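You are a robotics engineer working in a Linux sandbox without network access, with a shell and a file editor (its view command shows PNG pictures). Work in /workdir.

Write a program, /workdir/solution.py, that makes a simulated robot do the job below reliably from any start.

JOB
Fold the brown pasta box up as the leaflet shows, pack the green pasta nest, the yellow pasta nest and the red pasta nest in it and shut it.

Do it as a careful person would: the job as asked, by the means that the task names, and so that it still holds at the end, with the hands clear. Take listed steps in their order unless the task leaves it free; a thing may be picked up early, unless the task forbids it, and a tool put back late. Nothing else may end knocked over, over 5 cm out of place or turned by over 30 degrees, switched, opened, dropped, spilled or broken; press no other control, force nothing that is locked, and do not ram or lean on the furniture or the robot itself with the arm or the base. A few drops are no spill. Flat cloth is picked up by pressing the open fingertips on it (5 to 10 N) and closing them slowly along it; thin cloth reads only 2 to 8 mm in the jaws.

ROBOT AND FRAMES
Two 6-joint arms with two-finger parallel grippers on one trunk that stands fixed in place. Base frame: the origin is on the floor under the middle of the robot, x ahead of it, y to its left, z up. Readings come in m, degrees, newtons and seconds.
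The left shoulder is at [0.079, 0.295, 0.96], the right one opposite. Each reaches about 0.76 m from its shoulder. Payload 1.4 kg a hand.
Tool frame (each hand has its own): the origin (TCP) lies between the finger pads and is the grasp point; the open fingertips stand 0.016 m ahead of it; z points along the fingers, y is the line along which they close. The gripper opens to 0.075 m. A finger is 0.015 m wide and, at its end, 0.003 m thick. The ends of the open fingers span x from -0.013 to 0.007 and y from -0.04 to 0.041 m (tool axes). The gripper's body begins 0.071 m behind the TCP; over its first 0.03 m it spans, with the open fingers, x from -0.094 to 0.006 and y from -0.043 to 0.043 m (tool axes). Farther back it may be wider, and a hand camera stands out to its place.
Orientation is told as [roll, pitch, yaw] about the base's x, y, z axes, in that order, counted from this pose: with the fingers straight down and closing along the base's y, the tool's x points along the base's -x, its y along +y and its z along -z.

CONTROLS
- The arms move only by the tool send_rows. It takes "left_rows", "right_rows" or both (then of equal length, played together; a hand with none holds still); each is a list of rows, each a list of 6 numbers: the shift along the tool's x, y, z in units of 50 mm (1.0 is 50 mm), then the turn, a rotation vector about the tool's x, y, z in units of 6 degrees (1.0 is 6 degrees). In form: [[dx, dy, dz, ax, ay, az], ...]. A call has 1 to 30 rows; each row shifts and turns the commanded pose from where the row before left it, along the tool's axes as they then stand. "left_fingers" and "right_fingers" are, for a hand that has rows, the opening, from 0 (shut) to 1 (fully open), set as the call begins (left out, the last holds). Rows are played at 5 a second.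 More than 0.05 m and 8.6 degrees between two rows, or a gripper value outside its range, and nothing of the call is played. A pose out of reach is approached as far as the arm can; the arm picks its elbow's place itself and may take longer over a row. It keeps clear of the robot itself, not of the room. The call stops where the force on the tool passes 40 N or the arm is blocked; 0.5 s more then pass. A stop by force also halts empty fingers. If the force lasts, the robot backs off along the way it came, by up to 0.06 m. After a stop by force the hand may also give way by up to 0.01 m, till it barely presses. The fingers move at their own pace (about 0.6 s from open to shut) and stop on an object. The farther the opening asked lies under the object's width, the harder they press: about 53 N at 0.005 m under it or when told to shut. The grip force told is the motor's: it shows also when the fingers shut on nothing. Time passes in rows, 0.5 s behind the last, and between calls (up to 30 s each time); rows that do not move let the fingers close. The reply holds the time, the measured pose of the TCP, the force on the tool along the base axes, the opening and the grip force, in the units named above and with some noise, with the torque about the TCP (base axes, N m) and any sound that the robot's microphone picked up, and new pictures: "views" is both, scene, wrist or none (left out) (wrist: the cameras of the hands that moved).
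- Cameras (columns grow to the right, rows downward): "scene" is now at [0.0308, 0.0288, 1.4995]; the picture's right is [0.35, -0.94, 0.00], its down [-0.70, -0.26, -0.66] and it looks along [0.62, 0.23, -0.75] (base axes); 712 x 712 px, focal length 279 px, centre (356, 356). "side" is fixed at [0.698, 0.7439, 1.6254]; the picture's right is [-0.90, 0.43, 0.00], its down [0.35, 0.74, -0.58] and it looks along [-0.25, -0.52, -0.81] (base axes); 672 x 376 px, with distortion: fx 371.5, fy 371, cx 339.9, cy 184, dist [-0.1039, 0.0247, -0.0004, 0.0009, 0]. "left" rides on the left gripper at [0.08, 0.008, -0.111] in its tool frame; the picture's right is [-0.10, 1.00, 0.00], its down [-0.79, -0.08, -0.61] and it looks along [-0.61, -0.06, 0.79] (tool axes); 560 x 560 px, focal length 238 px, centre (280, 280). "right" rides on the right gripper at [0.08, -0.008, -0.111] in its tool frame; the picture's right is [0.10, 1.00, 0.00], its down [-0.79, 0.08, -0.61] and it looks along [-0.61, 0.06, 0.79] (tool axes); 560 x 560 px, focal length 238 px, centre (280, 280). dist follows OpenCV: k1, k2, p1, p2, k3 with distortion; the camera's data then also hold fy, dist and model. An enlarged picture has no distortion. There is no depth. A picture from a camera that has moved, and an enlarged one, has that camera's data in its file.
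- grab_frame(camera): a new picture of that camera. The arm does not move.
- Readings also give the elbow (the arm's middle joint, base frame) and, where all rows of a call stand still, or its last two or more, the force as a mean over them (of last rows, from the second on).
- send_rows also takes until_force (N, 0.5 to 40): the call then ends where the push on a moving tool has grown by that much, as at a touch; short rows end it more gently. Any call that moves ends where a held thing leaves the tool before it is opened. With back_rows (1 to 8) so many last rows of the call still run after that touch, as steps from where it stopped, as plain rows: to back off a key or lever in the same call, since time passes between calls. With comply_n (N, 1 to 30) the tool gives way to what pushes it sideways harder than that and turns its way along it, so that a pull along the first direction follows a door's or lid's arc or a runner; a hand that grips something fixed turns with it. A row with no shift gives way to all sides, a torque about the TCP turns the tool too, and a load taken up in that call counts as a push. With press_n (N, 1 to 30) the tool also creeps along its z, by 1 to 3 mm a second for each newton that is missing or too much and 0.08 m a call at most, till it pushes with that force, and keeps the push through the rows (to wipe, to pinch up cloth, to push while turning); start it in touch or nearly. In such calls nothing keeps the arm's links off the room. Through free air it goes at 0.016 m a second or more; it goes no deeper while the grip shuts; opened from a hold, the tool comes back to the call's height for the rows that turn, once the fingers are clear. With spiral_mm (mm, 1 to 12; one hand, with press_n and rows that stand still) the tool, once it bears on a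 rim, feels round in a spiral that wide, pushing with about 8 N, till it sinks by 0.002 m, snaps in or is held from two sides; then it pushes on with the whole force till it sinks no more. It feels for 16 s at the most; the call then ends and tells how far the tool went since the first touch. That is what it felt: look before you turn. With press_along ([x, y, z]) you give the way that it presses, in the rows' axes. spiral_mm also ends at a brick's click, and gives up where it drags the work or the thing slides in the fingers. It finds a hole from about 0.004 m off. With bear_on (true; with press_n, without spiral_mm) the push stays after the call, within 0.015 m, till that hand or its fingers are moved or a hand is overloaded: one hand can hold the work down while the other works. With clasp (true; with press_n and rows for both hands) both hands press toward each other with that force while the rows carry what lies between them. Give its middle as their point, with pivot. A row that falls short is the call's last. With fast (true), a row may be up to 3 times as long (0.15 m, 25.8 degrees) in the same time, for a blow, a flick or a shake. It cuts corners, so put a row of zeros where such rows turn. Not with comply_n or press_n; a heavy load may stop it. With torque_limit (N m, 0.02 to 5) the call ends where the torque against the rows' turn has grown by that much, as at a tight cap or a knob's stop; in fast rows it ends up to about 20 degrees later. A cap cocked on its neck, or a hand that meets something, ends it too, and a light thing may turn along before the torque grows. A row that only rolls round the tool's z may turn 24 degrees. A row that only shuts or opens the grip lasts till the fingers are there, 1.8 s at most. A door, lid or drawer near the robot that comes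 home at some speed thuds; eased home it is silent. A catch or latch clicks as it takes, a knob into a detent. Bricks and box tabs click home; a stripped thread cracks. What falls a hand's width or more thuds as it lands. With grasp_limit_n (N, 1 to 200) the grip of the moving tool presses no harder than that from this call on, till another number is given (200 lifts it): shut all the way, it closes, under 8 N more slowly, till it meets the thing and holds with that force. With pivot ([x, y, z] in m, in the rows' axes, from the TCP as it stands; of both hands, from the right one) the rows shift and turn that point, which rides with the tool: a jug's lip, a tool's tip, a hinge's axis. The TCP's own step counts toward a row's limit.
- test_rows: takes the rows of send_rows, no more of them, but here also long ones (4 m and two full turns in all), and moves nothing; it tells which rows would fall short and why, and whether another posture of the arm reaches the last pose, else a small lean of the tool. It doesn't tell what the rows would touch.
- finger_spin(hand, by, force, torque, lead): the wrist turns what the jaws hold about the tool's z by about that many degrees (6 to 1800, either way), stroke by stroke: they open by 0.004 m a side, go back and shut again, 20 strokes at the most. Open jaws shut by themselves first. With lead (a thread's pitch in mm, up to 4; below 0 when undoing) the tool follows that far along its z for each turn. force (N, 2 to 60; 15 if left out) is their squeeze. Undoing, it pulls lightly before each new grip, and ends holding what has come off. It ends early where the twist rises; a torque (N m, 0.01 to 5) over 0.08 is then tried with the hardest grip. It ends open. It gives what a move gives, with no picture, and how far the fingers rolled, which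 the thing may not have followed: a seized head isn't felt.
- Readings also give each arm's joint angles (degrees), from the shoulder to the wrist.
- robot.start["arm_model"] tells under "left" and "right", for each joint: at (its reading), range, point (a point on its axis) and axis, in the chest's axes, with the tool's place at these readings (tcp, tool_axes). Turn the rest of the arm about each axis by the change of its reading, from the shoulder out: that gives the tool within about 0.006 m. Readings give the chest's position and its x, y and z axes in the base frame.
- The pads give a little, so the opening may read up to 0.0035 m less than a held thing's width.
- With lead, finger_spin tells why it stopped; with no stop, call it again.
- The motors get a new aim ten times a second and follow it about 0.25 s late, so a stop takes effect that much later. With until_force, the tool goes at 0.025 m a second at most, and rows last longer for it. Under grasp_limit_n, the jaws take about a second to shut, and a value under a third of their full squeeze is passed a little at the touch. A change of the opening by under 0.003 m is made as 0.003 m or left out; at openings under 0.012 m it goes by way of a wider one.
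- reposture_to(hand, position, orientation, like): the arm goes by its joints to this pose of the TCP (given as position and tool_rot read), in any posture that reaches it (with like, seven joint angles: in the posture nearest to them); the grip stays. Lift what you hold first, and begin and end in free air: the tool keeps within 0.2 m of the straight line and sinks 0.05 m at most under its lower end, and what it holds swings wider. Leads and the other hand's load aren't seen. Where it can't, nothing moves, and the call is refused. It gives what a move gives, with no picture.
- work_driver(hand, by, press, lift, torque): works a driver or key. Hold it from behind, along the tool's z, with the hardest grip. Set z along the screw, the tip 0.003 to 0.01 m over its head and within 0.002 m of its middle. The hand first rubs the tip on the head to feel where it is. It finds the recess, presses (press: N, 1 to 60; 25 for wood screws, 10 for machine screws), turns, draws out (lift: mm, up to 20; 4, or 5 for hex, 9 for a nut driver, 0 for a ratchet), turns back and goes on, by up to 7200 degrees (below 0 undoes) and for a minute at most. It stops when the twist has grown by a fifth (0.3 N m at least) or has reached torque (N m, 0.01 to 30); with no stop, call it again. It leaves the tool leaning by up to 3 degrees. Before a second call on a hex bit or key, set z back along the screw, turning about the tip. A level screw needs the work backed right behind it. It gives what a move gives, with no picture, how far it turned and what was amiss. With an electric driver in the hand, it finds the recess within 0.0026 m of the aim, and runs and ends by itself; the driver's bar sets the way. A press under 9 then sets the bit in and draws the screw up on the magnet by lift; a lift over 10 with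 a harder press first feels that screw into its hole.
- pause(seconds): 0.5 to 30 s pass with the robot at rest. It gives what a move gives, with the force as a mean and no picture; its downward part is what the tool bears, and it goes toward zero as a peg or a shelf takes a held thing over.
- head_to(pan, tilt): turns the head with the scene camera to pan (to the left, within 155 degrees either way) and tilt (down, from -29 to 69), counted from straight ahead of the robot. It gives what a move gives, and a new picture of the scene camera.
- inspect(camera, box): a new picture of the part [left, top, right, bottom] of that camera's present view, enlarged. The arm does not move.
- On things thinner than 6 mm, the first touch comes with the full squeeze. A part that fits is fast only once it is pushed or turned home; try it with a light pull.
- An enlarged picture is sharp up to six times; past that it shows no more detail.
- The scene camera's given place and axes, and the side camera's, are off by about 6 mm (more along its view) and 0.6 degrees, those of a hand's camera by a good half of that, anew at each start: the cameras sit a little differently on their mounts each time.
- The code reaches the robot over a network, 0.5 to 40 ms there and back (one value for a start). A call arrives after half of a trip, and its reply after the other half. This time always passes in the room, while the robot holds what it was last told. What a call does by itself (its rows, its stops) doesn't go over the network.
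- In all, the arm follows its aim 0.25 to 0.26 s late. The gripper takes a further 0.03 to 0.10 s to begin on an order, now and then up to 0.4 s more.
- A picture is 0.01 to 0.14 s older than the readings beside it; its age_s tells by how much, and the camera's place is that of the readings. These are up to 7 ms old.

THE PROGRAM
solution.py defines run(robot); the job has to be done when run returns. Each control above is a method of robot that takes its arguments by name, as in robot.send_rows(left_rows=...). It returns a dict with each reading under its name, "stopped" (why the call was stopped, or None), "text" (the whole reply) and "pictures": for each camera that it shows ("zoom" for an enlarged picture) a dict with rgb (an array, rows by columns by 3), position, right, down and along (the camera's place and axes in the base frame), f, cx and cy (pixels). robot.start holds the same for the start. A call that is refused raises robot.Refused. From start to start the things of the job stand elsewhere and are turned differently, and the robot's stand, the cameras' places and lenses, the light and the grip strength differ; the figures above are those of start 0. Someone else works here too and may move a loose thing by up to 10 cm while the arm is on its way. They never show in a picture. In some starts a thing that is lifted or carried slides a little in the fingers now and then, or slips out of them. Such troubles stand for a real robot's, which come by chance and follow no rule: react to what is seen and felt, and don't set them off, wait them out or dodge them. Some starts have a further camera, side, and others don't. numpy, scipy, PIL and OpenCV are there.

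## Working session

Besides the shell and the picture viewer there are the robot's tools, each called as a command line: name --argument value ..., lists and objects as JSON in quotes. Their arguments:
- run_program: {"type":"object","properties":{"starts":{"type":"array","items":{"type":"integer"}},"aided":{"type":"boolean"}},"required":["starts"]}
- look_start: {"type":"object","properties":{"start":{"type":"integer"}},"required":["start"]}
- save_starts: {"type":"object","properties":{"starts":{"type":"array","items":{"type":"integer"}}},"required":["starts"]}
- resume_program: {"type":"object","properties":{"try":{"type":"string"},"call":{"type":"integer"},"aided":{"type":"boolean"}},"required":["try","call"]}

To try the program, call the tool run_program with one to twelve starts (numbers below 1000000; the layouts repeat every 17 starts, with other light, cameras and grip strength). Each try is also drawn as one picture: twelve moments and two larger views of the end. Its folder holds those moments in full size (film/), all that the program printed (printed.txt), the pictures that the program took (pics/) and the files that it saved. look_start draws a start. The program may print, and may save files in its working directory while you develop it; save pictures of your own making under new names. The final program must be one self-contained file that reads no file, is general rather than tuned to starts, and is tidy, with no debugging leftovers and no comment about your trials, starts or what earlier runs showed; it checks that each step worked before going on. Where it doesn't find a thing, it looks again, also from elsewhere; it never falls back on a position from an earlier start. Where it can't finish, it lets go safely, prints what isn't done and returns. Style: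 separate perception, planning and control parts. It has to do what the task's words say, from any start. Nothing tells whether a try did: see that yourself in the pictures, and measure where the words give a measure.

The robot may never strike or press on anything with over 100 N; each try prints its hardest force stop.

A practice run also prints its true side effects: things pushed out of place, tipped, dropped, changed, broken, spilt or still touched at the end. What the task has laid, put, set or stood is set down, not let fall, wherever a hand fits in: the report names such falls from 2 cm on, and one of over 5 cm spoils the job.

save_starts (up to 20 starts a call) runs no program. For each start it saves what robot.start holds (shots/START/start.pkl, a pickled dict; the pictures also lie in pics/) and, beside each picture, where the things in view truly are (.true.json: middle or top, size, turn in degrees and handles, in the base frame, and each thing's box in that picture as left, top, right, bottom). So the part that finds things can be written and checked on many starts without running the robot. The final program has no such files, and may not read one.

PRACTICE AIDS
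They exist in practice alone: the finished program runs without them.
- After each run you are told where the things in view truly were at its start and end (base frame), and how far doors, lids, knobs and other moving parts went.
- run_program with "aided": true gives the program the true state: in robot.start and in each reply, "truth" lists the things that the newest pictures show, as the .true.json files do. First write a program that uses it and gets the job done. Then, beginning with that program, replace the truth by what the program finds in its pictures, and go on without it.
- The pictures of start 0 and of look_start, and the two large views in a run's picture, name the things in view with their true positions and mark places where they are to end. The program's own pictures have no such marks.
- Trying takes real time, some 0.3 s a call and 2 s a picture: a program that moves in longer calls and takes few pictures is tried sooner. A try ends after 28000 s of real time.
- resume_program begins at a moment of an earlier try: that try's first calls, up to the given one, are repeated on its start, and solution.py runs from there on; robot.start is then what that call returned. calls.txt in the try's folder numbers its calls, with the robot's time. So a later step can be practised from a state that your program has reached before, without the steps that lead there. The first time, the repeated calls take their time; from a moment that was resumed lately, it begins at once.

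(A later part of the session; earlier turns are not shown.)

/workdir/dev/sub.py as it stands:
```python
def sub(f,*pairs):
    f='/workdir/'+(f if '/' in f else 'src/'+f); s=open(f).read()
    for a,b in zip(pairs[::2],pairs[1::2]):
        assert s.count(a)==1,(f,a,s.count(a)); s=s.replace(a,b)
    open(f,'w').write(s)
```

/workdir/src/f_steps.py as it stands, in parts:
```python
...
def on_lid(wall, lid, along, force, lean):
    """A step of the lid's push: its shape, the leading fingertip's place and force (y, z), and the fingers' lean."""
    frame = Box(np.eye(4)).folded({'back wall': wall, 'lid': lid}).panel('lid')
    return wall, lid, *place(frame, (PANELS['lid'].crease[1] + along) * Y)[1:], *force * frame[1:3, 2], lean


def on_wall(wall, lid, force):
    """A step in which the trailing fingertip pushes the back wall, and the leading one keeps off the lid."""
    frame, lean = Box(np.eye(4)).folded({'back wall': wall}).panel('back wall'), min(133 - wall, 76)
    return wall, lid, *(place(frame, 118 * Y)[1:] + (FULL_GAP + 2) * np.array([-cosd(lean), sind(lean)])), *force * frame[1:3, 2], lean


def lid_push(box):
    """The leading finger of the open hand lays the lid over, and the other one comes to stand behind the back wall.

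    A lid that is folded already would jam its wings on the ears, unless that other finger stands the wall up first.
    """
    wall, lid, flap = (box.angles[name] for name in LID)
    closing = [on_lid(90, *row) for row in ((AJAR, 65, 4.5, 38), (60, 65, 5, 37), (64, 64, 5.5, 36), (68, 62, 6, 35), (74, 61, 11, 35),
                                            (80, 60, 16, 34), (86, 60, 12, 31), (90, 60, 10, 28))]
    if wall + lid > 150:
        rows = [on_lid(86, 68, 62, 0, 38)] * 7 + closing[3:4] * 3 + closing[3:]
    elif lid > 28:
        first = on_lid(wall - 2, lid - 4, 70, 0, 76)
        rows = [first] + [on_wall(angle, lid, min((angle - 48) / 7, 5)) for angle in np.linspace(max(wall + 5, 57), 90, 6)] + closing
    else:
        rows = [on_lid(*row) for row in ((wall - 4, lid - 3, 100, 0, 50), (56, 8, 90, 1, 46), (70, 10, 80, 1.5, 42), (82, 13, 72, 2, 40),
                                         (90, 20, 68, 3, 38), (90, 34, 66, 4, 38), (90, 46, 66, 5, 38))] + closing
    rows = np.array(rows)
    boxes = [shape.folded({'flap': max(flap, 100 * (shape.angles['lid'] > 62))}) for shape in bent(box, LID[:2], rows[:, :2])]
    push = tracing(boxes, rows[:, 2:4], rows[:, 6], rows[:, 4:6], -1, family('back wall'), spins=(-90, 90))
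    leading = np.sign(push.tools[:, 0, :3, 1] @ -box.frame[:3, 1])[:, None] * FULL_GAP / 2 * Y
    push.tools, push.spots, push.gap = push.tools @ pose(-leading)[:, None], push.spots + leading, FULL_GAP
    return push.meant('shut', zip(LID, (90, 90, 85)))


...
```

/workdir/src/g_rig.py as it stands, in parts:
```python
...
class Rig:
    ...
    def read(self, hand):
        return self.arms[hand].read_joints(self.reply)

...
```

```bash
cd /workdir; cat src/g_rig.py src/h_hands.py; cat mk.sh w.sh v.sh
```

```text
# ======================================================================================
# Control: the motors
# ======================================================================================

FAST, STEADY, SLOW = 35.0, 12.0, 4.0


class Rig:
    """Moves the arms along paths of motor angles and keeps track of what they were told."""

    def __init__(self, robot):
        self.robot, self.reply = robot, robot.start
        self.arms = {hand: Arm(robot.start, hand) for hand in HANDS}
        self.clicks, self.astray = 0, set()
        self.aims = {hand: self.read(hand) for hand in HANDS}

    def read(self, hand):
        return self.arms[hand].read_joints(self.reply)

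    def joints(self, hand):
        return self.arms[hand].true_joints(self.read(hand), self.aims[hand])

    def tool(self, hand):
        return self.arms[hand].tool(self.joints(hand))

    def gap(self, hand):
        return self.reply[hand + '_finger_gap'] * 1000

    def outline(self, hand):
        arm, gap = self.arms[hand], self.gap(hand)
        return np.vstack([arm.outline(self.joints(hand), gap), arm.told_outline(self.aims[hand], gap)])

    def hear(self, reply):
        self.reply = reply
        self.clicks += reply['text'].count('click')

    def wait(self, seconds):
        self.hear(self.robot.pause(seconds=seconds))

    def resync(self):
        """After a move that fell short, the robot's aim is not quite known. In free air it can be set anew."""
        for hand in sorted(self.astray):
            tool = self.arms[hand].chain.forward(self.aims[hand])
            orientation = Rotation.from_matrix(tool[:3, :3] * [-1, 1, -1]).as_euler('xyz', degrees=True)
            with contextlib.suppress(self.robot.Refused):
                self.hear(self.robot.reposture_to(hand=hand, position=(tool[:3, 3] / 1000).tolist(), orientation=orientation.tolist(),
                                                  like=list(self.reply[hand + '_joint angles'])))
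                self.astray.remove(hand)

    def push(self, hand, spot):
        return self.arms[hand].push(self.read(hand), self.aims[hand], spot)

    def _rows(self, paths, pace):
        """The hands' aims, in step with each other and about pace mm apart."""
        count = max(len(aims) for aims in paths.values())
        share = np.linspace(0, 1, 4 * count + 21)
        fine, cost = {}, 1e-9
        for hand, aims in paths.items():
            aims = np.vstack([self.aims[hand], aims])
            fine[hand] = resample(share, np.linspace(0, 1, len(aims)), aims)
            tools = self.arms[hand].chain.forward(fine[hand])
            steps = untwist(inverse(tools[:-1]) @ tools[1:])
            cost = np.maximum(cost, np.linalg.norm(steps[:, :3], axis=1) / pace)
            cost = np.maximum(cost, np.degrees(np.linalg.norm(steps[:, 3:], axis=1)) / min(7.5, 0.5 * pace))
        cost = np.r_[0, np.cumsum(cost)]
        marks = np.linspace(0, cost[-1], int(np.ceil(cost[-1])) + 1)[1:]
        return {hand: resample(marks, cost, aims) for hand, aims in fine.items()}

    def play(self, paths, pace=STEADY, gaps=None, rest=0, **options):
        """Sends each hand in paths along its aims. Tells whether they ran to the end."""
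        paths = self._rows({hand: np.atleast_2d(aims) for hand, aims in paths.items()}, pace)
        count = max(len(aims) for aims in paths.values()) + rest
        paths = {hand: aims[np.minimum(np.arange(count), len(aims) - 1)] for hand, aims in paths.items()}
        for first in range(0, count, 30):
            call = dict(options)
            for hand, aims in paths.items():
                tools = self.arms[hand].chain.forward(np.vstack([self.aims[hand], aims[first:first + 30]]))
                steps = untwist(inverse(tools[:-1]) @ tools[1:])
                call[hand + '_rows'] = (steps / np.r_[[50] * 3, [np.radians(6)] * 3]).tolist()
                if gaps and hand in gaps:
                    call[hand + '_fingers'] = float(np.clip(gaps[hand] / FULL_GAP, 0, 1))
            self.hear(self.robot.send_rows(**call))
            if self.reply['stopped'] or 'out of reach' in self.reply['text']:
                for hand in (HANDS if self.reply['stopped'] else paths):
                    self.aims[hand] = self.read(hand)
                    self.astray.add(hand)
                return False
            for hand, aims in paths.items():
                self.aims[hand] = aims[first:first + 30][-1]
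        return True


# ======================================================================================
# Control: the strokes
# ======================================================================================

class Hands(Rig):
    """Makes the planned strokes, and the free moves between them, round the box as it is thought to be."""

    def __init__(self, robot):
        super().__init__(robot)
        self.planner = self.box = None
        self.sink = None

    # Free moves

    def go(self, paths, pace=STEADY, gaps=None, **options):
        if not self.play(paths, pace, gaps, **options):
            raise Mishap(self.reply['stopped'] or 'a pose is out of reach')

    def jaws(self, hand, gap, force=200, rest=2):
        self.play({hand: self.aims[hand]}, gaps={hand: gap}, rest=rest, grasp_limit_n=force)

    def shift(self, hand, by, pace=STEADY):
        """Takes the load off the hand and moves it straight on."""
        arm, q = self.arms[hand], self.joints(hand)
        self.go({hand: arm.aim(np.array([q, arm.solve(pose(by) @ arm.tool(q))]))}, pace)

    def way(self, hand, goal, gap, beside):
        way = self.planner.route(hand, self.joints(hand), goal, max(gap, self.gap(hand)), self.box, beside)
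        if way is None:
            raise Mishap(f'the {hand} hand finds no way')
        return way

    def travel(self, hand, goal, gap):
        way = self.way(hand, goal, gap, self.outline(other(hand)))
        self.go({hand: self.arms[hand].aim(way[1:])}, FAST, {hand: gap}, grasp_limit_n=200)

    def approach(self, stroke, by, gap=None):
        self.travel(stroke.hand, stroke.arm.solve(pose(by) @ stroke.tools[0]), gap or stroke.gap)

    def park(self, posture=Arm.WATCH):
        """Takes both arms out of the head's view, at the same time if they keep well apart."""
        away = [hand for hand in HANDS if np.abs(self.joints(hand) - posture).max() > 0.05]
        away.sort(key=lambda hand: -self.tool(hand)[2, 3])
        ways, shares = {}, np.linspace(0, 1, 25)
        for hand in away:
            beside = self.arms[other(hand)].outline(posture, FULL_GAP) if ways else self.outline(other(hand))
            ways[hand] = self.way(hand, posture, 0, beside)
        swept = [self.arms[hand].outline(resample(shares, np.linspace(0, 1, len(way)), way), FULL_GAP) for hand, way in ways.items()]
        together = len(swept) == 2 and min(map(apart, *swept)) > 15
        for hands in [away] if together else [[hand] for hand in away]:
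            self.go({hand: self.arms[hand].aim(ways[hand][1:]) for hand in hands}, FAST)
        self.resync()

    def withdraw(self):
        """Lets go of the card and lifts both hands off it, whatever they were at."""
        for hand in HANDS:
            arm, tool = self.arms[hand], self.tool(hand)
            if place(tool, TIP * Z)[2] < self.planner.table.height + 150:
                if 1.5 < self.gap(hand) < 60:
                    self.jaws(hand, self.gap(hand) + 12)
                self.play({hand: arm.aim(np.array([arm.solve(pose(by) @ tool) for by in (4 * Z, 25 * Z - 30 * tool[:3, 2])]))})

    # Strokes of one hand while the other holds the box

    def perform(self, plan, **looks):
        """Makes the strokes of a plan. Of the looks, check is called just before the first touch."""
        getattr(self, '_' + plan[0].manner)(*plan, **looks)

    def _hold(self, hold, *works, check):
        box, self.sink = self.box, None
        self.approach(hold, 10 * Z)
        check()
        self.go({hold.hand: np.vstack([hold.aims(0), hold.aims()[-1]])}, 6)
        for work in works:
            self.box = work.boxes[0]
            getattr(self, '_' + work.manner)(work, hold)
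            self.box, box = self.box.folded(work.after), box.folded(work.after)
        self.go({hold.hand: np.vstack([hold.aims(0)[-1], hold.aims(0, 12 * Z)[::-1]])})
        self.box = box

    def along(self, work, hold, steps, pace, load=1.0, shift=(0, 0, 0)):
        """Plays steps of a stroke, while the holding hand leans against its push."""
        steps = list(steps)
        against = 0.7 * load * work.forces[steps] * [1, 1, 0]
        self.go({work.hand: work.aims(load, shift + (self.sink or -1) * Z)[steps],
                 hold.hand: hold.arm.aim(hold.joints[[-1] * len(steps)], hold.forces[-1] - against, hold.spot)}, pace)

    def height(self, tool):
        """How far the shut fingertips stand above the table."""
        return place(tool, CORNERS)[:, 2].min() - self.box.frame[2, 3]

    def feel_table(self, work):
        """Sets the fingertips down before a stroke's start, and notes how much lower than thought they have to go."""
        down = self.height(work.tools[0]) * Z
        self.approach(work, 12 * work.entry + 12 * Z - down)
        self.go({work.hand: work.arm.aim(work.arm.solve(pose(11 * work.entry - down) @ work.tools[0]), -9 * Z, work.spot)}, SLOW)
        self.sink = np.clip(self.height(self.tool(work.hand)), -7, 5)

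    def _lift(self, work, hold):
        """Sets the fingertips on the table, against the panel's edge, and lifts that by friction. Tells whether they held."""
        hand, arm, out, last = work.hand, work.arm, work.entry, len(work.tools) - 1
        self.feel_table(work)
        self.go({hand: arm.aim(arm.solve(pose(self.sink * Z) @ work.tools[0]), -4 * Z - 8 * out, work.spot)}, SLOW)
        self.along(work, hold, [0], 8)
        start = place(self.tool(hand), work.spot)
        self.along(work, hold, range(1, last + 1), 6)
        short = work.points[-1] - work.points[0] - place(self.tool(hand), work.spot) + start
        held = short @ out < 15 or self.push(hand, work.spot) @ out < work.forces[-1] @ out / 2
        if held and short[2] > 3:
            self.along(work, hold, [last], SLOW, 1, min(short[2], 10) * Z)
        self.along(work, hold, [last], STEADY, 0, 12 * out)
        return held

    def _nudge(self, work, hold):
        """Each lift that slips off leaves the edge a little higher, and the next one has a better hold."""
        if not any(self._lift(work, hold) for _ in range(4)):
            raise Mishap('the fingers slip off the edge')

    def _push(self, work, hold, dwell=0):
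        count = len(work.tools)
        if self.sink is None and self.height(work.tools[0]) < 7:
            self.feel_table(work)
        self.approach(work, 12 * work.entry + ((self.sink or -1) + 3) * Z)
        self.along(work, hold, [0], 6, 0, 6 * work.entry)
        self.along(work, hold, range(count), 9 if dwell else 7)
        if dwell:
            self.wait(dwell)
        steps = np.arange(count - 2, count // 3 - 1, -1)
        self.along(work, hold, steps, 14, 0, np.linspace(12, 0, count)[:, None] * work.entry)

    def _set(self, work, hold):
        self._push(work, hold, 4)

    def _hoist(self, work, hold):
        hand, count = work.hand, len(work.tools)
        self.approach(work, -32 * work.tools[0, :3, 2])
        self.along(work, hold, [0], STEADY)
        self.jaws(hand, 0, 20, 5)
        self.along(work, hold, range(1, count), 7)
        self.wait(3)
        self.along(work, hold, range(count - 2, count // 2 - 1, -1), 9, 0)
        self.jaws(hand, work.gap)
        self.shift(hand, -35 * work.tools[count // 2, :3, 2])

    def _lay(self, work, hold):
        self.approach(work, 12 * Z)
        self.go({work.hand: work.aims()})
        self.wait(4)
        self.go({work.hand: work.aims(0, 8 * Z)[:1:-1]})

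    def _roll(self, work, hold):
        """Rolls the inner wall over the ears, easing off where it sticks so that they slip back."""
        def gives(step):
            self.along(work, hold, [step], 6)
            return self.push(work.hand, work.spot)[2] > -13

        self.approach(work, 10 * work.entry + 5 * Z)
        self.along(work, hold, range(4), 6)
        for _ in range(10):
            if all(map(gives, range(4, len(work.tools)))):
                return self.clamp(work, hold)
            self.along(work, hold, [3], 6, 0)
        self.along(work, hold, [2, 1, 0], STEADY, 0, 5 * Z)
        raise Mishap('the inner wall sticks')

    def _squeeze(self, work, hold):
        self.approach(work, 45 * Z)
        self.along(work, hold, [0], 8, 0)
        self.clamp(work, hold)

    def clamp(self, work, hold):
        """Squeezes the inner wall against the front wall, and wipes it down so that its tabs enter their slots.

        The tabs drag on the base, and go on a little with each new squeeze.
        """
        def aim(point, push=0):
            return arm.aim(arm.solve(held_at(point, work.tools[-1, :3, :3], lowest)), -push * Z, lowest)

        def grip(aims, gap, force):
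            for _ in range(4):
                if self.play({hand: aims, hold.hand: hold.aims()[-1]}, SLOW, {hand: gap}, rest=3, grasp_limit_n=force):
                    return self.gap(hand)
                if 'left the tool' not in self.reply['text']:
                    break
            raise Mishap('the fingers are blocked')

        hand, arm, frame, lowest = work.hand, work.arm, self.box.frame, work.spot * [1, 0, 1]
        foot = place(frame, (place(inverse(frame), work.points[-1])[0], -66, CARD))
        grip(self.aims[hand], 28, 200)
        grip(aim(foot, 5), 28, 200)
        foot = np.r_[(foot - 5 * frame[:3, 1])[:2], place(self.tool(hand), lowest)[2]]
        for _ in range(8):
            thickness = grip(aim(foot + 7 * Z), 0, 200)
            grip(aim(foot + 7 * Z), 0, 9)
            if thickness < 10.5:
                foot[:2] = place(self.tool(hand), lowest)[:2]
                grip(aim(foot, 18), 0, 9)
                grip(aim(foot + Z), 0, 3)
                break
        self.jaws(hand, 44)
        self.go({hand: aim(foot + (WALL + 14) * Z)})
        if thickness < 10.5:
            self.jaws(hand, 0)
            for push in (7, 18, 27):
                if self.clicks >= 2 or not self.play({hand: aim(foot + (WALL + 1) * Z, push)}, SLOW, rest=2):
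                    break
        self.shift(hand, 30 * Z)

    # Strokes of one hand alone

    def _slide(self, stroke, check):
        self.approach(stroke, 10 * Z)
        check()
        self.go({stroke.hand: np.vstack([stroke.aims(0)[0], stroke.aims()])}, 8)
        self.shift(stroke.hand, 14 * Z)
        self.box = stroke.boxes[-1]

    def _lug(self, stroke, check):
        hand = stroke.hand
        self.approach(stroke, -35 * stroke.tools[0, :3, 2])
        check()
        self.go({hand: stroke.aims()[0]})
        self.jaws(hand, 0, 12, 5)
        self.go({hand: stroke.aims()})
        self.box = stroke.boxes[-1].folded(stroke.after)
        self.jaws(hand, stroke.gap)
        self.shift(hand, -40 * stroke.tools[-1, :3, 2])

    def _carry(self, stroke, check):
        hand, aims = stroke.hand, stroke.aims()
        self.approach(stroke, 40 * Z, FULL_GAP)
        check()
        self.go({hand: aims[[1, 0]]}, 8)
        self.jaws(hand, 0, 6, 8)
        if not self.holds_nest(hand):
            self.jaws(hand, FULL_GAP)
            raise Mishap('the fingers have missed the nest')
        if self.play({hand: aims[1:-1]}, 16):
            self.set_down(stroke, stroke.tools[-1])
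        elif self.holds_nest(hand):
            self.go({hand: aims[1]})
            self.set_down(stroke, stroke.tools[0])

    def holds_nest(self, hand):
        return abs(self.gap(hand) - 2 * NEST_RADIUS) < 12

    def set_down(self, stroke, tool):
        hand, arm = stroke.hand, stroke.arm
        above, low, down = arm.solve(pose(np.outer((45, 8, 0), Z)) @ tool)
        self.play({hand: np.array([arm.aim(low), arm.aim(down, -1.5 * Z, stroke.spot)])}, 6)
        self.jaws(hand, stroke.gap, rest=3)
        self.go({hand: arm.aim(np.array([low, above]))})

    # A stroke of both hands

    def lay_over(self, push, back):
        """Brings the lid ajar, while the other hand backs the box. It gives up before a jam can shove the box away."""
        for step in range(8):
            self.go({push.hand: push.aims()[step], back.hand: back.aims(0, extra=-0.6 * push.forces[step] * [1, 1, 0])[0]}, 10)
            if np.linalg.norm(self.push(push.hand, push.spot)) > 14:
                self.go({push.hand: push.aims(0)[step::-1], back.hand: back.aims(0)[0]})
                raise Mishap('the wings are caught on the ears')

    def _shut(self, push, back, tuck, check, gauge):
        """One hand lays the lid over and holds it ajar, while the other tucks the flap in. Then it presses the lid home.

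        The gauge tells how much too low the flap's edge hangs, as the tucking hand sees it.
        Where the flap comes down on the wall top, the lid is eased and the flap is pushed deeper.
        """
        def both(step, pushed, deeper=0):
            goal = -deeper * tuck.entry
            self.go({tuck.hand: tuck.aims(1, goal + lag)[step], push.hand: push.aims(1, level, -0.7 * tuck.forces[step])[pushed]}, 6)
            lag[:] = np.clip(lag + 0.7 * (tuck.points[step] + goal - place(self.tool(tuck.hand), tuck.spot)), -10, 10)

        self.approach(back, 12 * back.entry)
        check()
        self.go({back.hand: back.aims(0)[0]}, SLOW)
        self.approach(push, 10 * push.entry - 5 * Z)
        self.lay_over(push, back)
        self.box = tuck.boxes[0]
        self.approach(tuck, 18 * tuck.entry)
        level, lag = 0.45 * gauge(tuck.hand) * Z, np.zeros(3)
        self.go({push.hand: push.aims(1, level)[7]}, SLOW)
        for step, pushed in enumerate((7, 7, 7, 7, 8, 9)):
            both(step, pushed)
        for deeper in (0, 5, 10):
            for pushed in (10, 10, 11, 12):
                both(6, pushed, deeper)
            if place(self.tool(push.hand), push.spot)[2] < push.points[12, 2] + level[2]:
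                break
        self.shift(tuck.hand, 30 * tuck.entry + 5 * Z)
        self.go({push.hand: push.aims()[13:]}, SLOW)
        self.go({push.hand: push.arm.aim(push.joints[-1], -18 * Z, push.spot)}, SLOW, rest=15)
        self.shift(push.hand, 60 * Z + 30 * push.entry)
        self.box = self.box.folded(push.after)
#!/bin/bash
# usage: mk.sh 'arguments of develop'   |   mk.sh final
cd /workdir
if [ "$1" = final ]; then cat src/[a-y]_*.py > solution.py; else (cat src/[a-y]_*.py dev/harness.py ${2:+dev/$2}; echo "def run(robot): develop(robot,$1)") > solution.py; fi
python -m py_compile solution.py && wc -l solution.py
#!/bin/bash
# w.sh RUN : one line per step (plans made, mishaps, repairs, end angles)
python - "$@" <<'P'
import sys,re,glob
for d in sorted(sum((glob.glob(f'/workdir/runs/{a}') for a in sys.argv[1:]),[])):
    out=[]; print('#',d.split('/')[-1])
    for l in open(d+'/log.txt'):
        s=l.strip()
        if l.startswith('=='): out.append(' |'+s.split()[1]+':')
        elif s.startswith('PLAN'): out.append(' '+'+'.join(m[:2] for m in re.findall(r'(\w+):[lr]',s) if m!='hold'))
        elif s.startswith('MISHAP'): out.append('!('+s[7:45]+')')
        elif s.startswith(('REPAIR','LOST','TROUBLE','CRASH','DONE')): out.append(' <'+s[:60]+'>')
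        elif s.startswith('STOP') and 'left the tool' not in s: out.append('*')
        elif s.startswith('LOOK'):
            b=re.search(r'\[(.*?)\]',s).group(1); big=[x for x in b.split() if abs(float(x.split('=')[1]))>7]
            if big: out.append('['+','.join(big)+']')
    print(''.join(out))
P
#!/bin/bash
# v.sh RUN : short view of a log
grep -v '^     \.' /workdir/runs/$1/log.txt | grep -v '^     [a-z]*$' | grep -v check | sed 's/ z([^ ]*//g; s/ err [^ ]*//; s/ cpu [0-9]*//' | cut -c1-${2:-130}
```

```bash
cd /workdir; python - <<'P'
exec(open('/workdir/dev/sub.py').read())
sub('f_steps.py',"min(133 - wall, 76)","min(137 - wall, 80)","on_lid(wall - 2, lid - 4, 70, 0, 76)","on_lid(wall - 2, lid - 4, 70, 0, 80)")
P
./mk.sh 'truth="big"'; cat dev/harness.py; time python dev/dry.py 9 | tail -5; tail -3 /tmp/dry9.txt
```

```text
2517 solution.py


# ---------------------------------------------------------------- development harness
import pickle,time,traceback,os
np.set_printoptions(precision=1, suppress=True, linewidth=170)
_log=open('log.txt','w')
def log(*a): print(*a,file=_log,flush=True)
SHORT={'left side':'L','right side':'R','left front ear':'lf','right front ear':'rf','left back ear':'lb','right back ear':'rb','front wall':'F','wall top':'T','inner wall':'I','back wall':'B','lid':'D','flap':'P','left wing':'lw','right wing':'rw'}
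TRUE={'lid flap':'flap','left lid wing':'left wing','right lid wing':'right wing'}
def yaw(f): return np.degrees(np.arctan2(f[1,0],f[0,0]))
def fmt(v,k=0): return ','.join(f'{x:.{k}f}' for x in v)
def show(a): return ' '.join(f'{k}={a[n]:.0f}' for n,k in SHORT.items() if abs(a.get(n,0))>0.5)
class Dev:
    truth=False; fresh=[]; calls=0; angles={}; frame=None; tilt=0; nests={}; map=np.eye(4); looks=[]; job=None; step=0; t=0; spots={}; said=''; trace=[]; tag=None
class Proxy:
    def __init__(s,robot): s.last=''; s.r=robot; s.start=robot.start; s.Refused=robot.Refused; s.note(robot.start)
    def note(s,r):
        Dev.t=r.get('t',Dev.t)
        if 'truth' in r: Dev.fresh=Dev.fresh*(s.last=='inspect')+[TRUE.get(t['name'][16:],t['name'][16:]) for t in r['truth']]
        for t in r.get('truth',[]):
            n=t['name'][16:]; n=TRUE.get(n,n)
            if t['name']=='brown pasta box': Dev.frame=pose([t['centre'][0]*1000,t['centre'][1]*1000,750],turn(Z,t['yaw'])); Dev.tilt=t['tilt']
            elif t['name'].startswith('brown pasta box') and n in PANELS: Dev.angles[n]=t['now']
            elif t['name'].endswith('pasta nest'): Dev.nests[t['name'].split()[0]]=np.r_[np.array(t['centre'])*1000-12*Z,t['tilt']]
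    def __getattr__(s,name):
        def call(**k):
            Dev.calls+=1; r=getattr(s.r,name)(**k); s.note(r); s.last=name
            for l in r['text'].split('\n'):
                if 'heard' in l or 'out of reach' in l: log('   !!',l[:120])
            if r.get('stopped'): log('   STOP',Dev.calls,str(r['stopped'])[:90])
            return r
        return call
def true_box(box): return box if Dev.frame is None else Box(Dev.map@Dev.frame,dict(Dev.angles),box.nests)
def wrap(cls,name):
    def deco(f):
        old=getattr(cls,name); setattr(cls,name,lambda s,*a,**k:f(s,lambda:old(s,*a,**k),*a,**k))
    return deco
@wrap(Rig,'play')
def _(s,old,paths,pace=STEADY,gaps=None,**k):
    ok=old()
    if pace<FAST and s.box is not None:
        b=true_box(s.box); out=[]
        for h in paths:
            spot=Dev.spots.get(h,TIP*Z); out.append(f"{h[0]} {fmt(place(inverse(b.frame)@s.tool(h),spot))} F{fmt(b.frame[:3,:3].T@s.push(h,spot))} R{np.linalg.norm(s.reply[h+'_contact_force']):.0f}"+(f" g{s.gap(h):.0f}" if s.gap(h)>1.5 else ''))
        Dev.trace.append(dict(call=Dev.calls,tag=Dev.tag,frame=b.frame,angles=dict(Dev.angles),**{h:(s.read(h),s.aims[h],s.reply[h+'_contact_force'],s.reply[h+'_torque'],Dev.spots.get(h)) for h in paths}))
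        now=show(Dev.angles).split()+([f'@{fmt(b.frame[:2,3])},{yaw(b.frame):.0f}']+[f'tilt{Dev.tilt}']*(Dev.tilt>0) if Dev.frame is not None else [])
        log('     .',Dev.calls,' | '.join(out),'||',' '.join(x for x in now if x not in Dev.said)); Dev.said=now
    return ok
for _n in ('_lift','_hoist','_push','_roll','_squeeze','_lay','_lug','_carry','_slide','_shut'):
    @wrap(Hands,_n)
    def _(s,old,k,*a,**kw):
        Dev.spots[k.hand]=k.spot; log('    ',k.manner); return old()
@wrap(Hands,'perform')
def _(s,old,plan,**k):
    for k in plan[::-1]: Dev.spots[k.hand]=k.spot
    d=lambda k:f"{k.manner}:{k.hand[0]}{k.cost:.1f} z({fmt((s.box.frame[:3,:3].T@k.tools[0,:3,2])*100)})x({fmt((s.box.frame[:3,:3].T@k.tools[0,:3,0])*10)})"
    log('  PLAN',' '.join(map(d,plan)),*([fmt(plan[0].boxes[-1].frame[:2,3]),round(yaw(plan[0].boxes[-1].frame))] if plan[0].manner in('lug','slide') else []))
    try: return old()
    except Mishap as e: log('  MISHAP',e); raise
@wrap(Rig,'resync')
def _(s,old):
    a=set(s.astray); lag=lambda:[fmt(np.degrees(s.read(h)-s.aims[h]),1) for h in sorted(a)]; b=lag(); t=Dev.t; old()
    if a: log('  resync',b,'>',lag(),s.astray,f'{Dev.t-t:.1f}s')
@wrap(Hands,'withdraw')
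def _(s,old): log('  withdraw'); old()
def record(kind,view,*a): Dev.looks.append((kind,Dev.calls-2*(kind=='box'),view.frame,view.f,view.centre,np.packbits(view.open),*a))
@wrap(Eyes,'zoom')
def _(s,old,*a): Dev.view=old(); return Dev.view
@wrap(Eyes,'from_hand')
def _(s,old,*a): Dev.view=old(); return Dev.view
@wrap(Eyes,'watch')
def _(s,old,hand,box):
    v=old(); raw=s.rig.arms[hand].eye(s.rig.read(hand),s.rig.aims[hand]); d=place(v.frame@inverse(raw),box.frame[:3,3])-box.frame[:3,3]
    Dev.side.append((hand,Dev.calls,raw,v.f,v.centre,np.packbits(v.open))); Dev.note+=f' {hand[0]}{np.linalg.norm(d):.0f}/{agreement(v,box)[0]:.2f}'; return v
@wrap(Eyes,'find_box')
def _(s,old,box,worked,usual):
    t=time.process_time(); Dev.side=[]; Dev.note=''
    try: found,q=old()
    except Trouble:
        if not Dev.truth: raise
        found,q=box,0.3; log('  LOST')
    tb=true_box(found); stale={n:found.angles[n] for n in SHORT if n not in Dev.fresh}; tb=tb.folded(stale); pack=lambda b:(b.frame,b.angles,b.nests); record('box',Dev.view,pack(box),worked,pack(tb),pack(found),Dev.side[-2:])
    e=inverse(tb.frame)@found.frame; bad={n:found.angles[n]-tb.angles[n] for n in SHORT if abs(found.angles[n]-tb.angles[n])>2.5}
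    log(f'  LOOK #{Dev.calls} t={Dev.t:.0f} q={q:.2f}{Dev.note} @{fmt(found.frame[:2,3])},{yaw(found.frame):.0f} err {fmt(e[:2,3],1)},{yaw(e):.1f} [{show(bad)}] cpu {time.process_time()-t:.0f}:',show(tb.angles),*(['stale',*map(SHORT.get,stale)] if 0<len(stale)<14 else []))
    if Dev.truth=='big':
        fix={n:tb.angles[n] for n,v in bad.items() if abs(v)>15 and n not in FRONT[1:]}; far=np.linalg.norm(e[:2,3])>5 or abs(yaw(e))>3
        if fix or far: log('  REPAIR',show(fix),far); found=tb if far or 'front wall' in fix else found.folded(fix)
    elif Dev.truth: found=tb if np.linalg.norm(e[:2,3])>4 or abs(yaw(e))>2 else tb.at(found.frame)
    return found,q
@wrap(Job,'check_box')
def _(s,old):
    try: old()
    finally: log(f'    check {agreement(Dev.view,s.box)[0]:.2f}/{s.quality:.2f}')
@wrap(Eyes,'find_lid')
def _(s,old,hand,box):
    f=old(); v=Dev.view; tb=true_box(box); pack=lambda b:(b.frame,b.angles,b.nests); record('lid',v,pack(box),pack(tb),pack(f))
    e=lambda b:fmt(place(inverse(box.frame),flap_edge(b))[1:]); log(f'    lid plan {e(box)} seen {e(f)} true {e(tb)} q={agreement(v,f,family("lid"))[0]:.2f}'); return f
@wrap(Job,'check_nest')
def _(s,old,colour,hand):
    try: old(); log('    nest off',find_nests(Dev.view,s.loose[colour]+0.7*NEST_HEIGHT*Z,70)[colour]-s.loose[colour])
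    finally: record('nest',Dev.view,colour,s.loose[colour],{c:place(Dev.map,p[:3]) for c,p in Dev.nests.items()})
@wrap(Job,'look_for_nests')
def _(s,old):
    if Dev.step==0 and Dev.frame is not None: Dev.map=s.box.frame@inverse(Dev.frame)
    old(); all_=s.loose|{c:place(s.box.frame,(*p,CARD)) for c,p in s.box.nests.items()}
    log(f'  NESTS #{Dev.calls}',*[f"{c} {fmt(s.box.nests.get(c,p))}"+(f" err {fmt(p-place(Dev.map,Dev.nests[c][:3]))}"+(f" tilt{Dev.nests[c][3]}" if Dev.nests[c][3] else '') if c in Dev.nests else '')+';' for c,p in all_.items()])
    checkpoint(s)
@wrap(Job,'look')
def _(s,old,*a): old(); checkpoint(s)
def plain(b): return dict(vars(b))
def checkpoint(j):
    h=j.hands; os.makedirs('ck',exist_ok=True)
    pickle.dump(dict(step=Dev.step,map=Dev.map,arms={n:(a.offsets,a.shift,a.mount) for n,a in h.arms.items()},start=Dev.start,aims=h.aims,clicks=h.clicks,box=(h.box.frame,h.box.angles,h.box.nests),
        skews=j.eyes.skews,astray=h.astray,eyes=(j.eyes.error,{k:(v if k!='rgb' else np.zeros(v.shape[:2]+(0,),'u1')) for k,v in j.eyes.picture.items()}),table=(j.table.height,plain(j.table.top),[plain(b) for b in j.table.tall],[plain(b) for b in j.table.low]),
        job={k:v for k,v in vars(j).items() if k not in('hands','eyes','table')}),open(f'ck/{Dev.calls}.pkl','wb'))
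    pickle.dump(Dev.looks,open('looks.pkl','wb'))
def make(cls,d): o=cls.__new__(cls); vars(o).update(d); return o
def restore(p,path):
    c=pickle.load(open(path,'rb')); now=p.start; Dev.start=c['start']; p.start=Dev.start|{'pictures':{h:v|{'rgb':np.zeros((560,560,0),'u1')} for h,v in Dev.start['pictures'].items()}}; j=Job(p); h=j.hands; h.reply=now
    for n,a in h.arms.items(): a.offsets,a.shift,a.mount=c['arms'][n]
    h.aims,h.clicks,h.box=c['aims'],c['clicks'],Box(*c['box']); j.eyes.error,j.eyes.picture=c['eyes']; j.eyes.skews=c.get('skews',j.eyes.skews); h.astray=c.get('astray',set(HANDS)); vars(j).update(c['job'])
    t=c['table']; j.table=make(Table,dict(height=t[0],top=make(Block,t[1]),tall=[make(Block,b) for b in t[2]],low=[make(Block,b) for b in t[3]])); h.planner=Planner(h.arms,j.table); j.mind_nests()
    Dev.map,Dev.step,Dev.calls=c['map'],c['step'],int(os.path.basename(path)[:-4])
    if 'left_position' not in now: h.reply=p.pause(seconds=0.5)
    return j
def develop(robot,truth=True,resume=None,first=None,last=99,extra=None):
    Dev.truth=truth; p=Proxy(robot)
    if resume: j=restore(p,resume)
    else:
        Dev.start={k:v for k,v in robot.start.items() if k not in('pictures','truth')}|{'pictures':{h:{k:v for k,v in robot.start['pictures'][h].items() if k!='rgb'} for h in HANDS}}; j=Job(p); j.hands.astray=set(HANDS)
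    Dev.job=j
    try:
        for i,(name,step) in enumerate(j.steps()):
            if (Dev.step if first is None else first)<=i<=last:
                Dev.step=i; log(f'== {i} {name} t={Dev.t:.0f}'); step()
        if extra: extra(j)
        log('DONE',f't={Dev.t:.0f} cpu={time.process_time():.0f}')
    except (Trouble,Mishap) as e: log('TROUBLE',e); j.let_go()
    except Exception: log('CRASH',traceback.format_exc()[-900:])
    pickle.dump(Dev.trace,open('trace.pkl','wb'))
    pickle.dump(Dev.looks,open('looks.pkl','wb'))
9 calls 331 real 29: [16 shutting the lid] DONE t=748 cpu=30; 
     . 329 l -0,16,51 F0,0,0 R1 g75 || 
     . 330 l -0,46,111 F0,0,0 R1 g75 || 
DONE t=748 cpu=30
real	0m29.594s
user	0m28.170s
sys	0m1.484s
```

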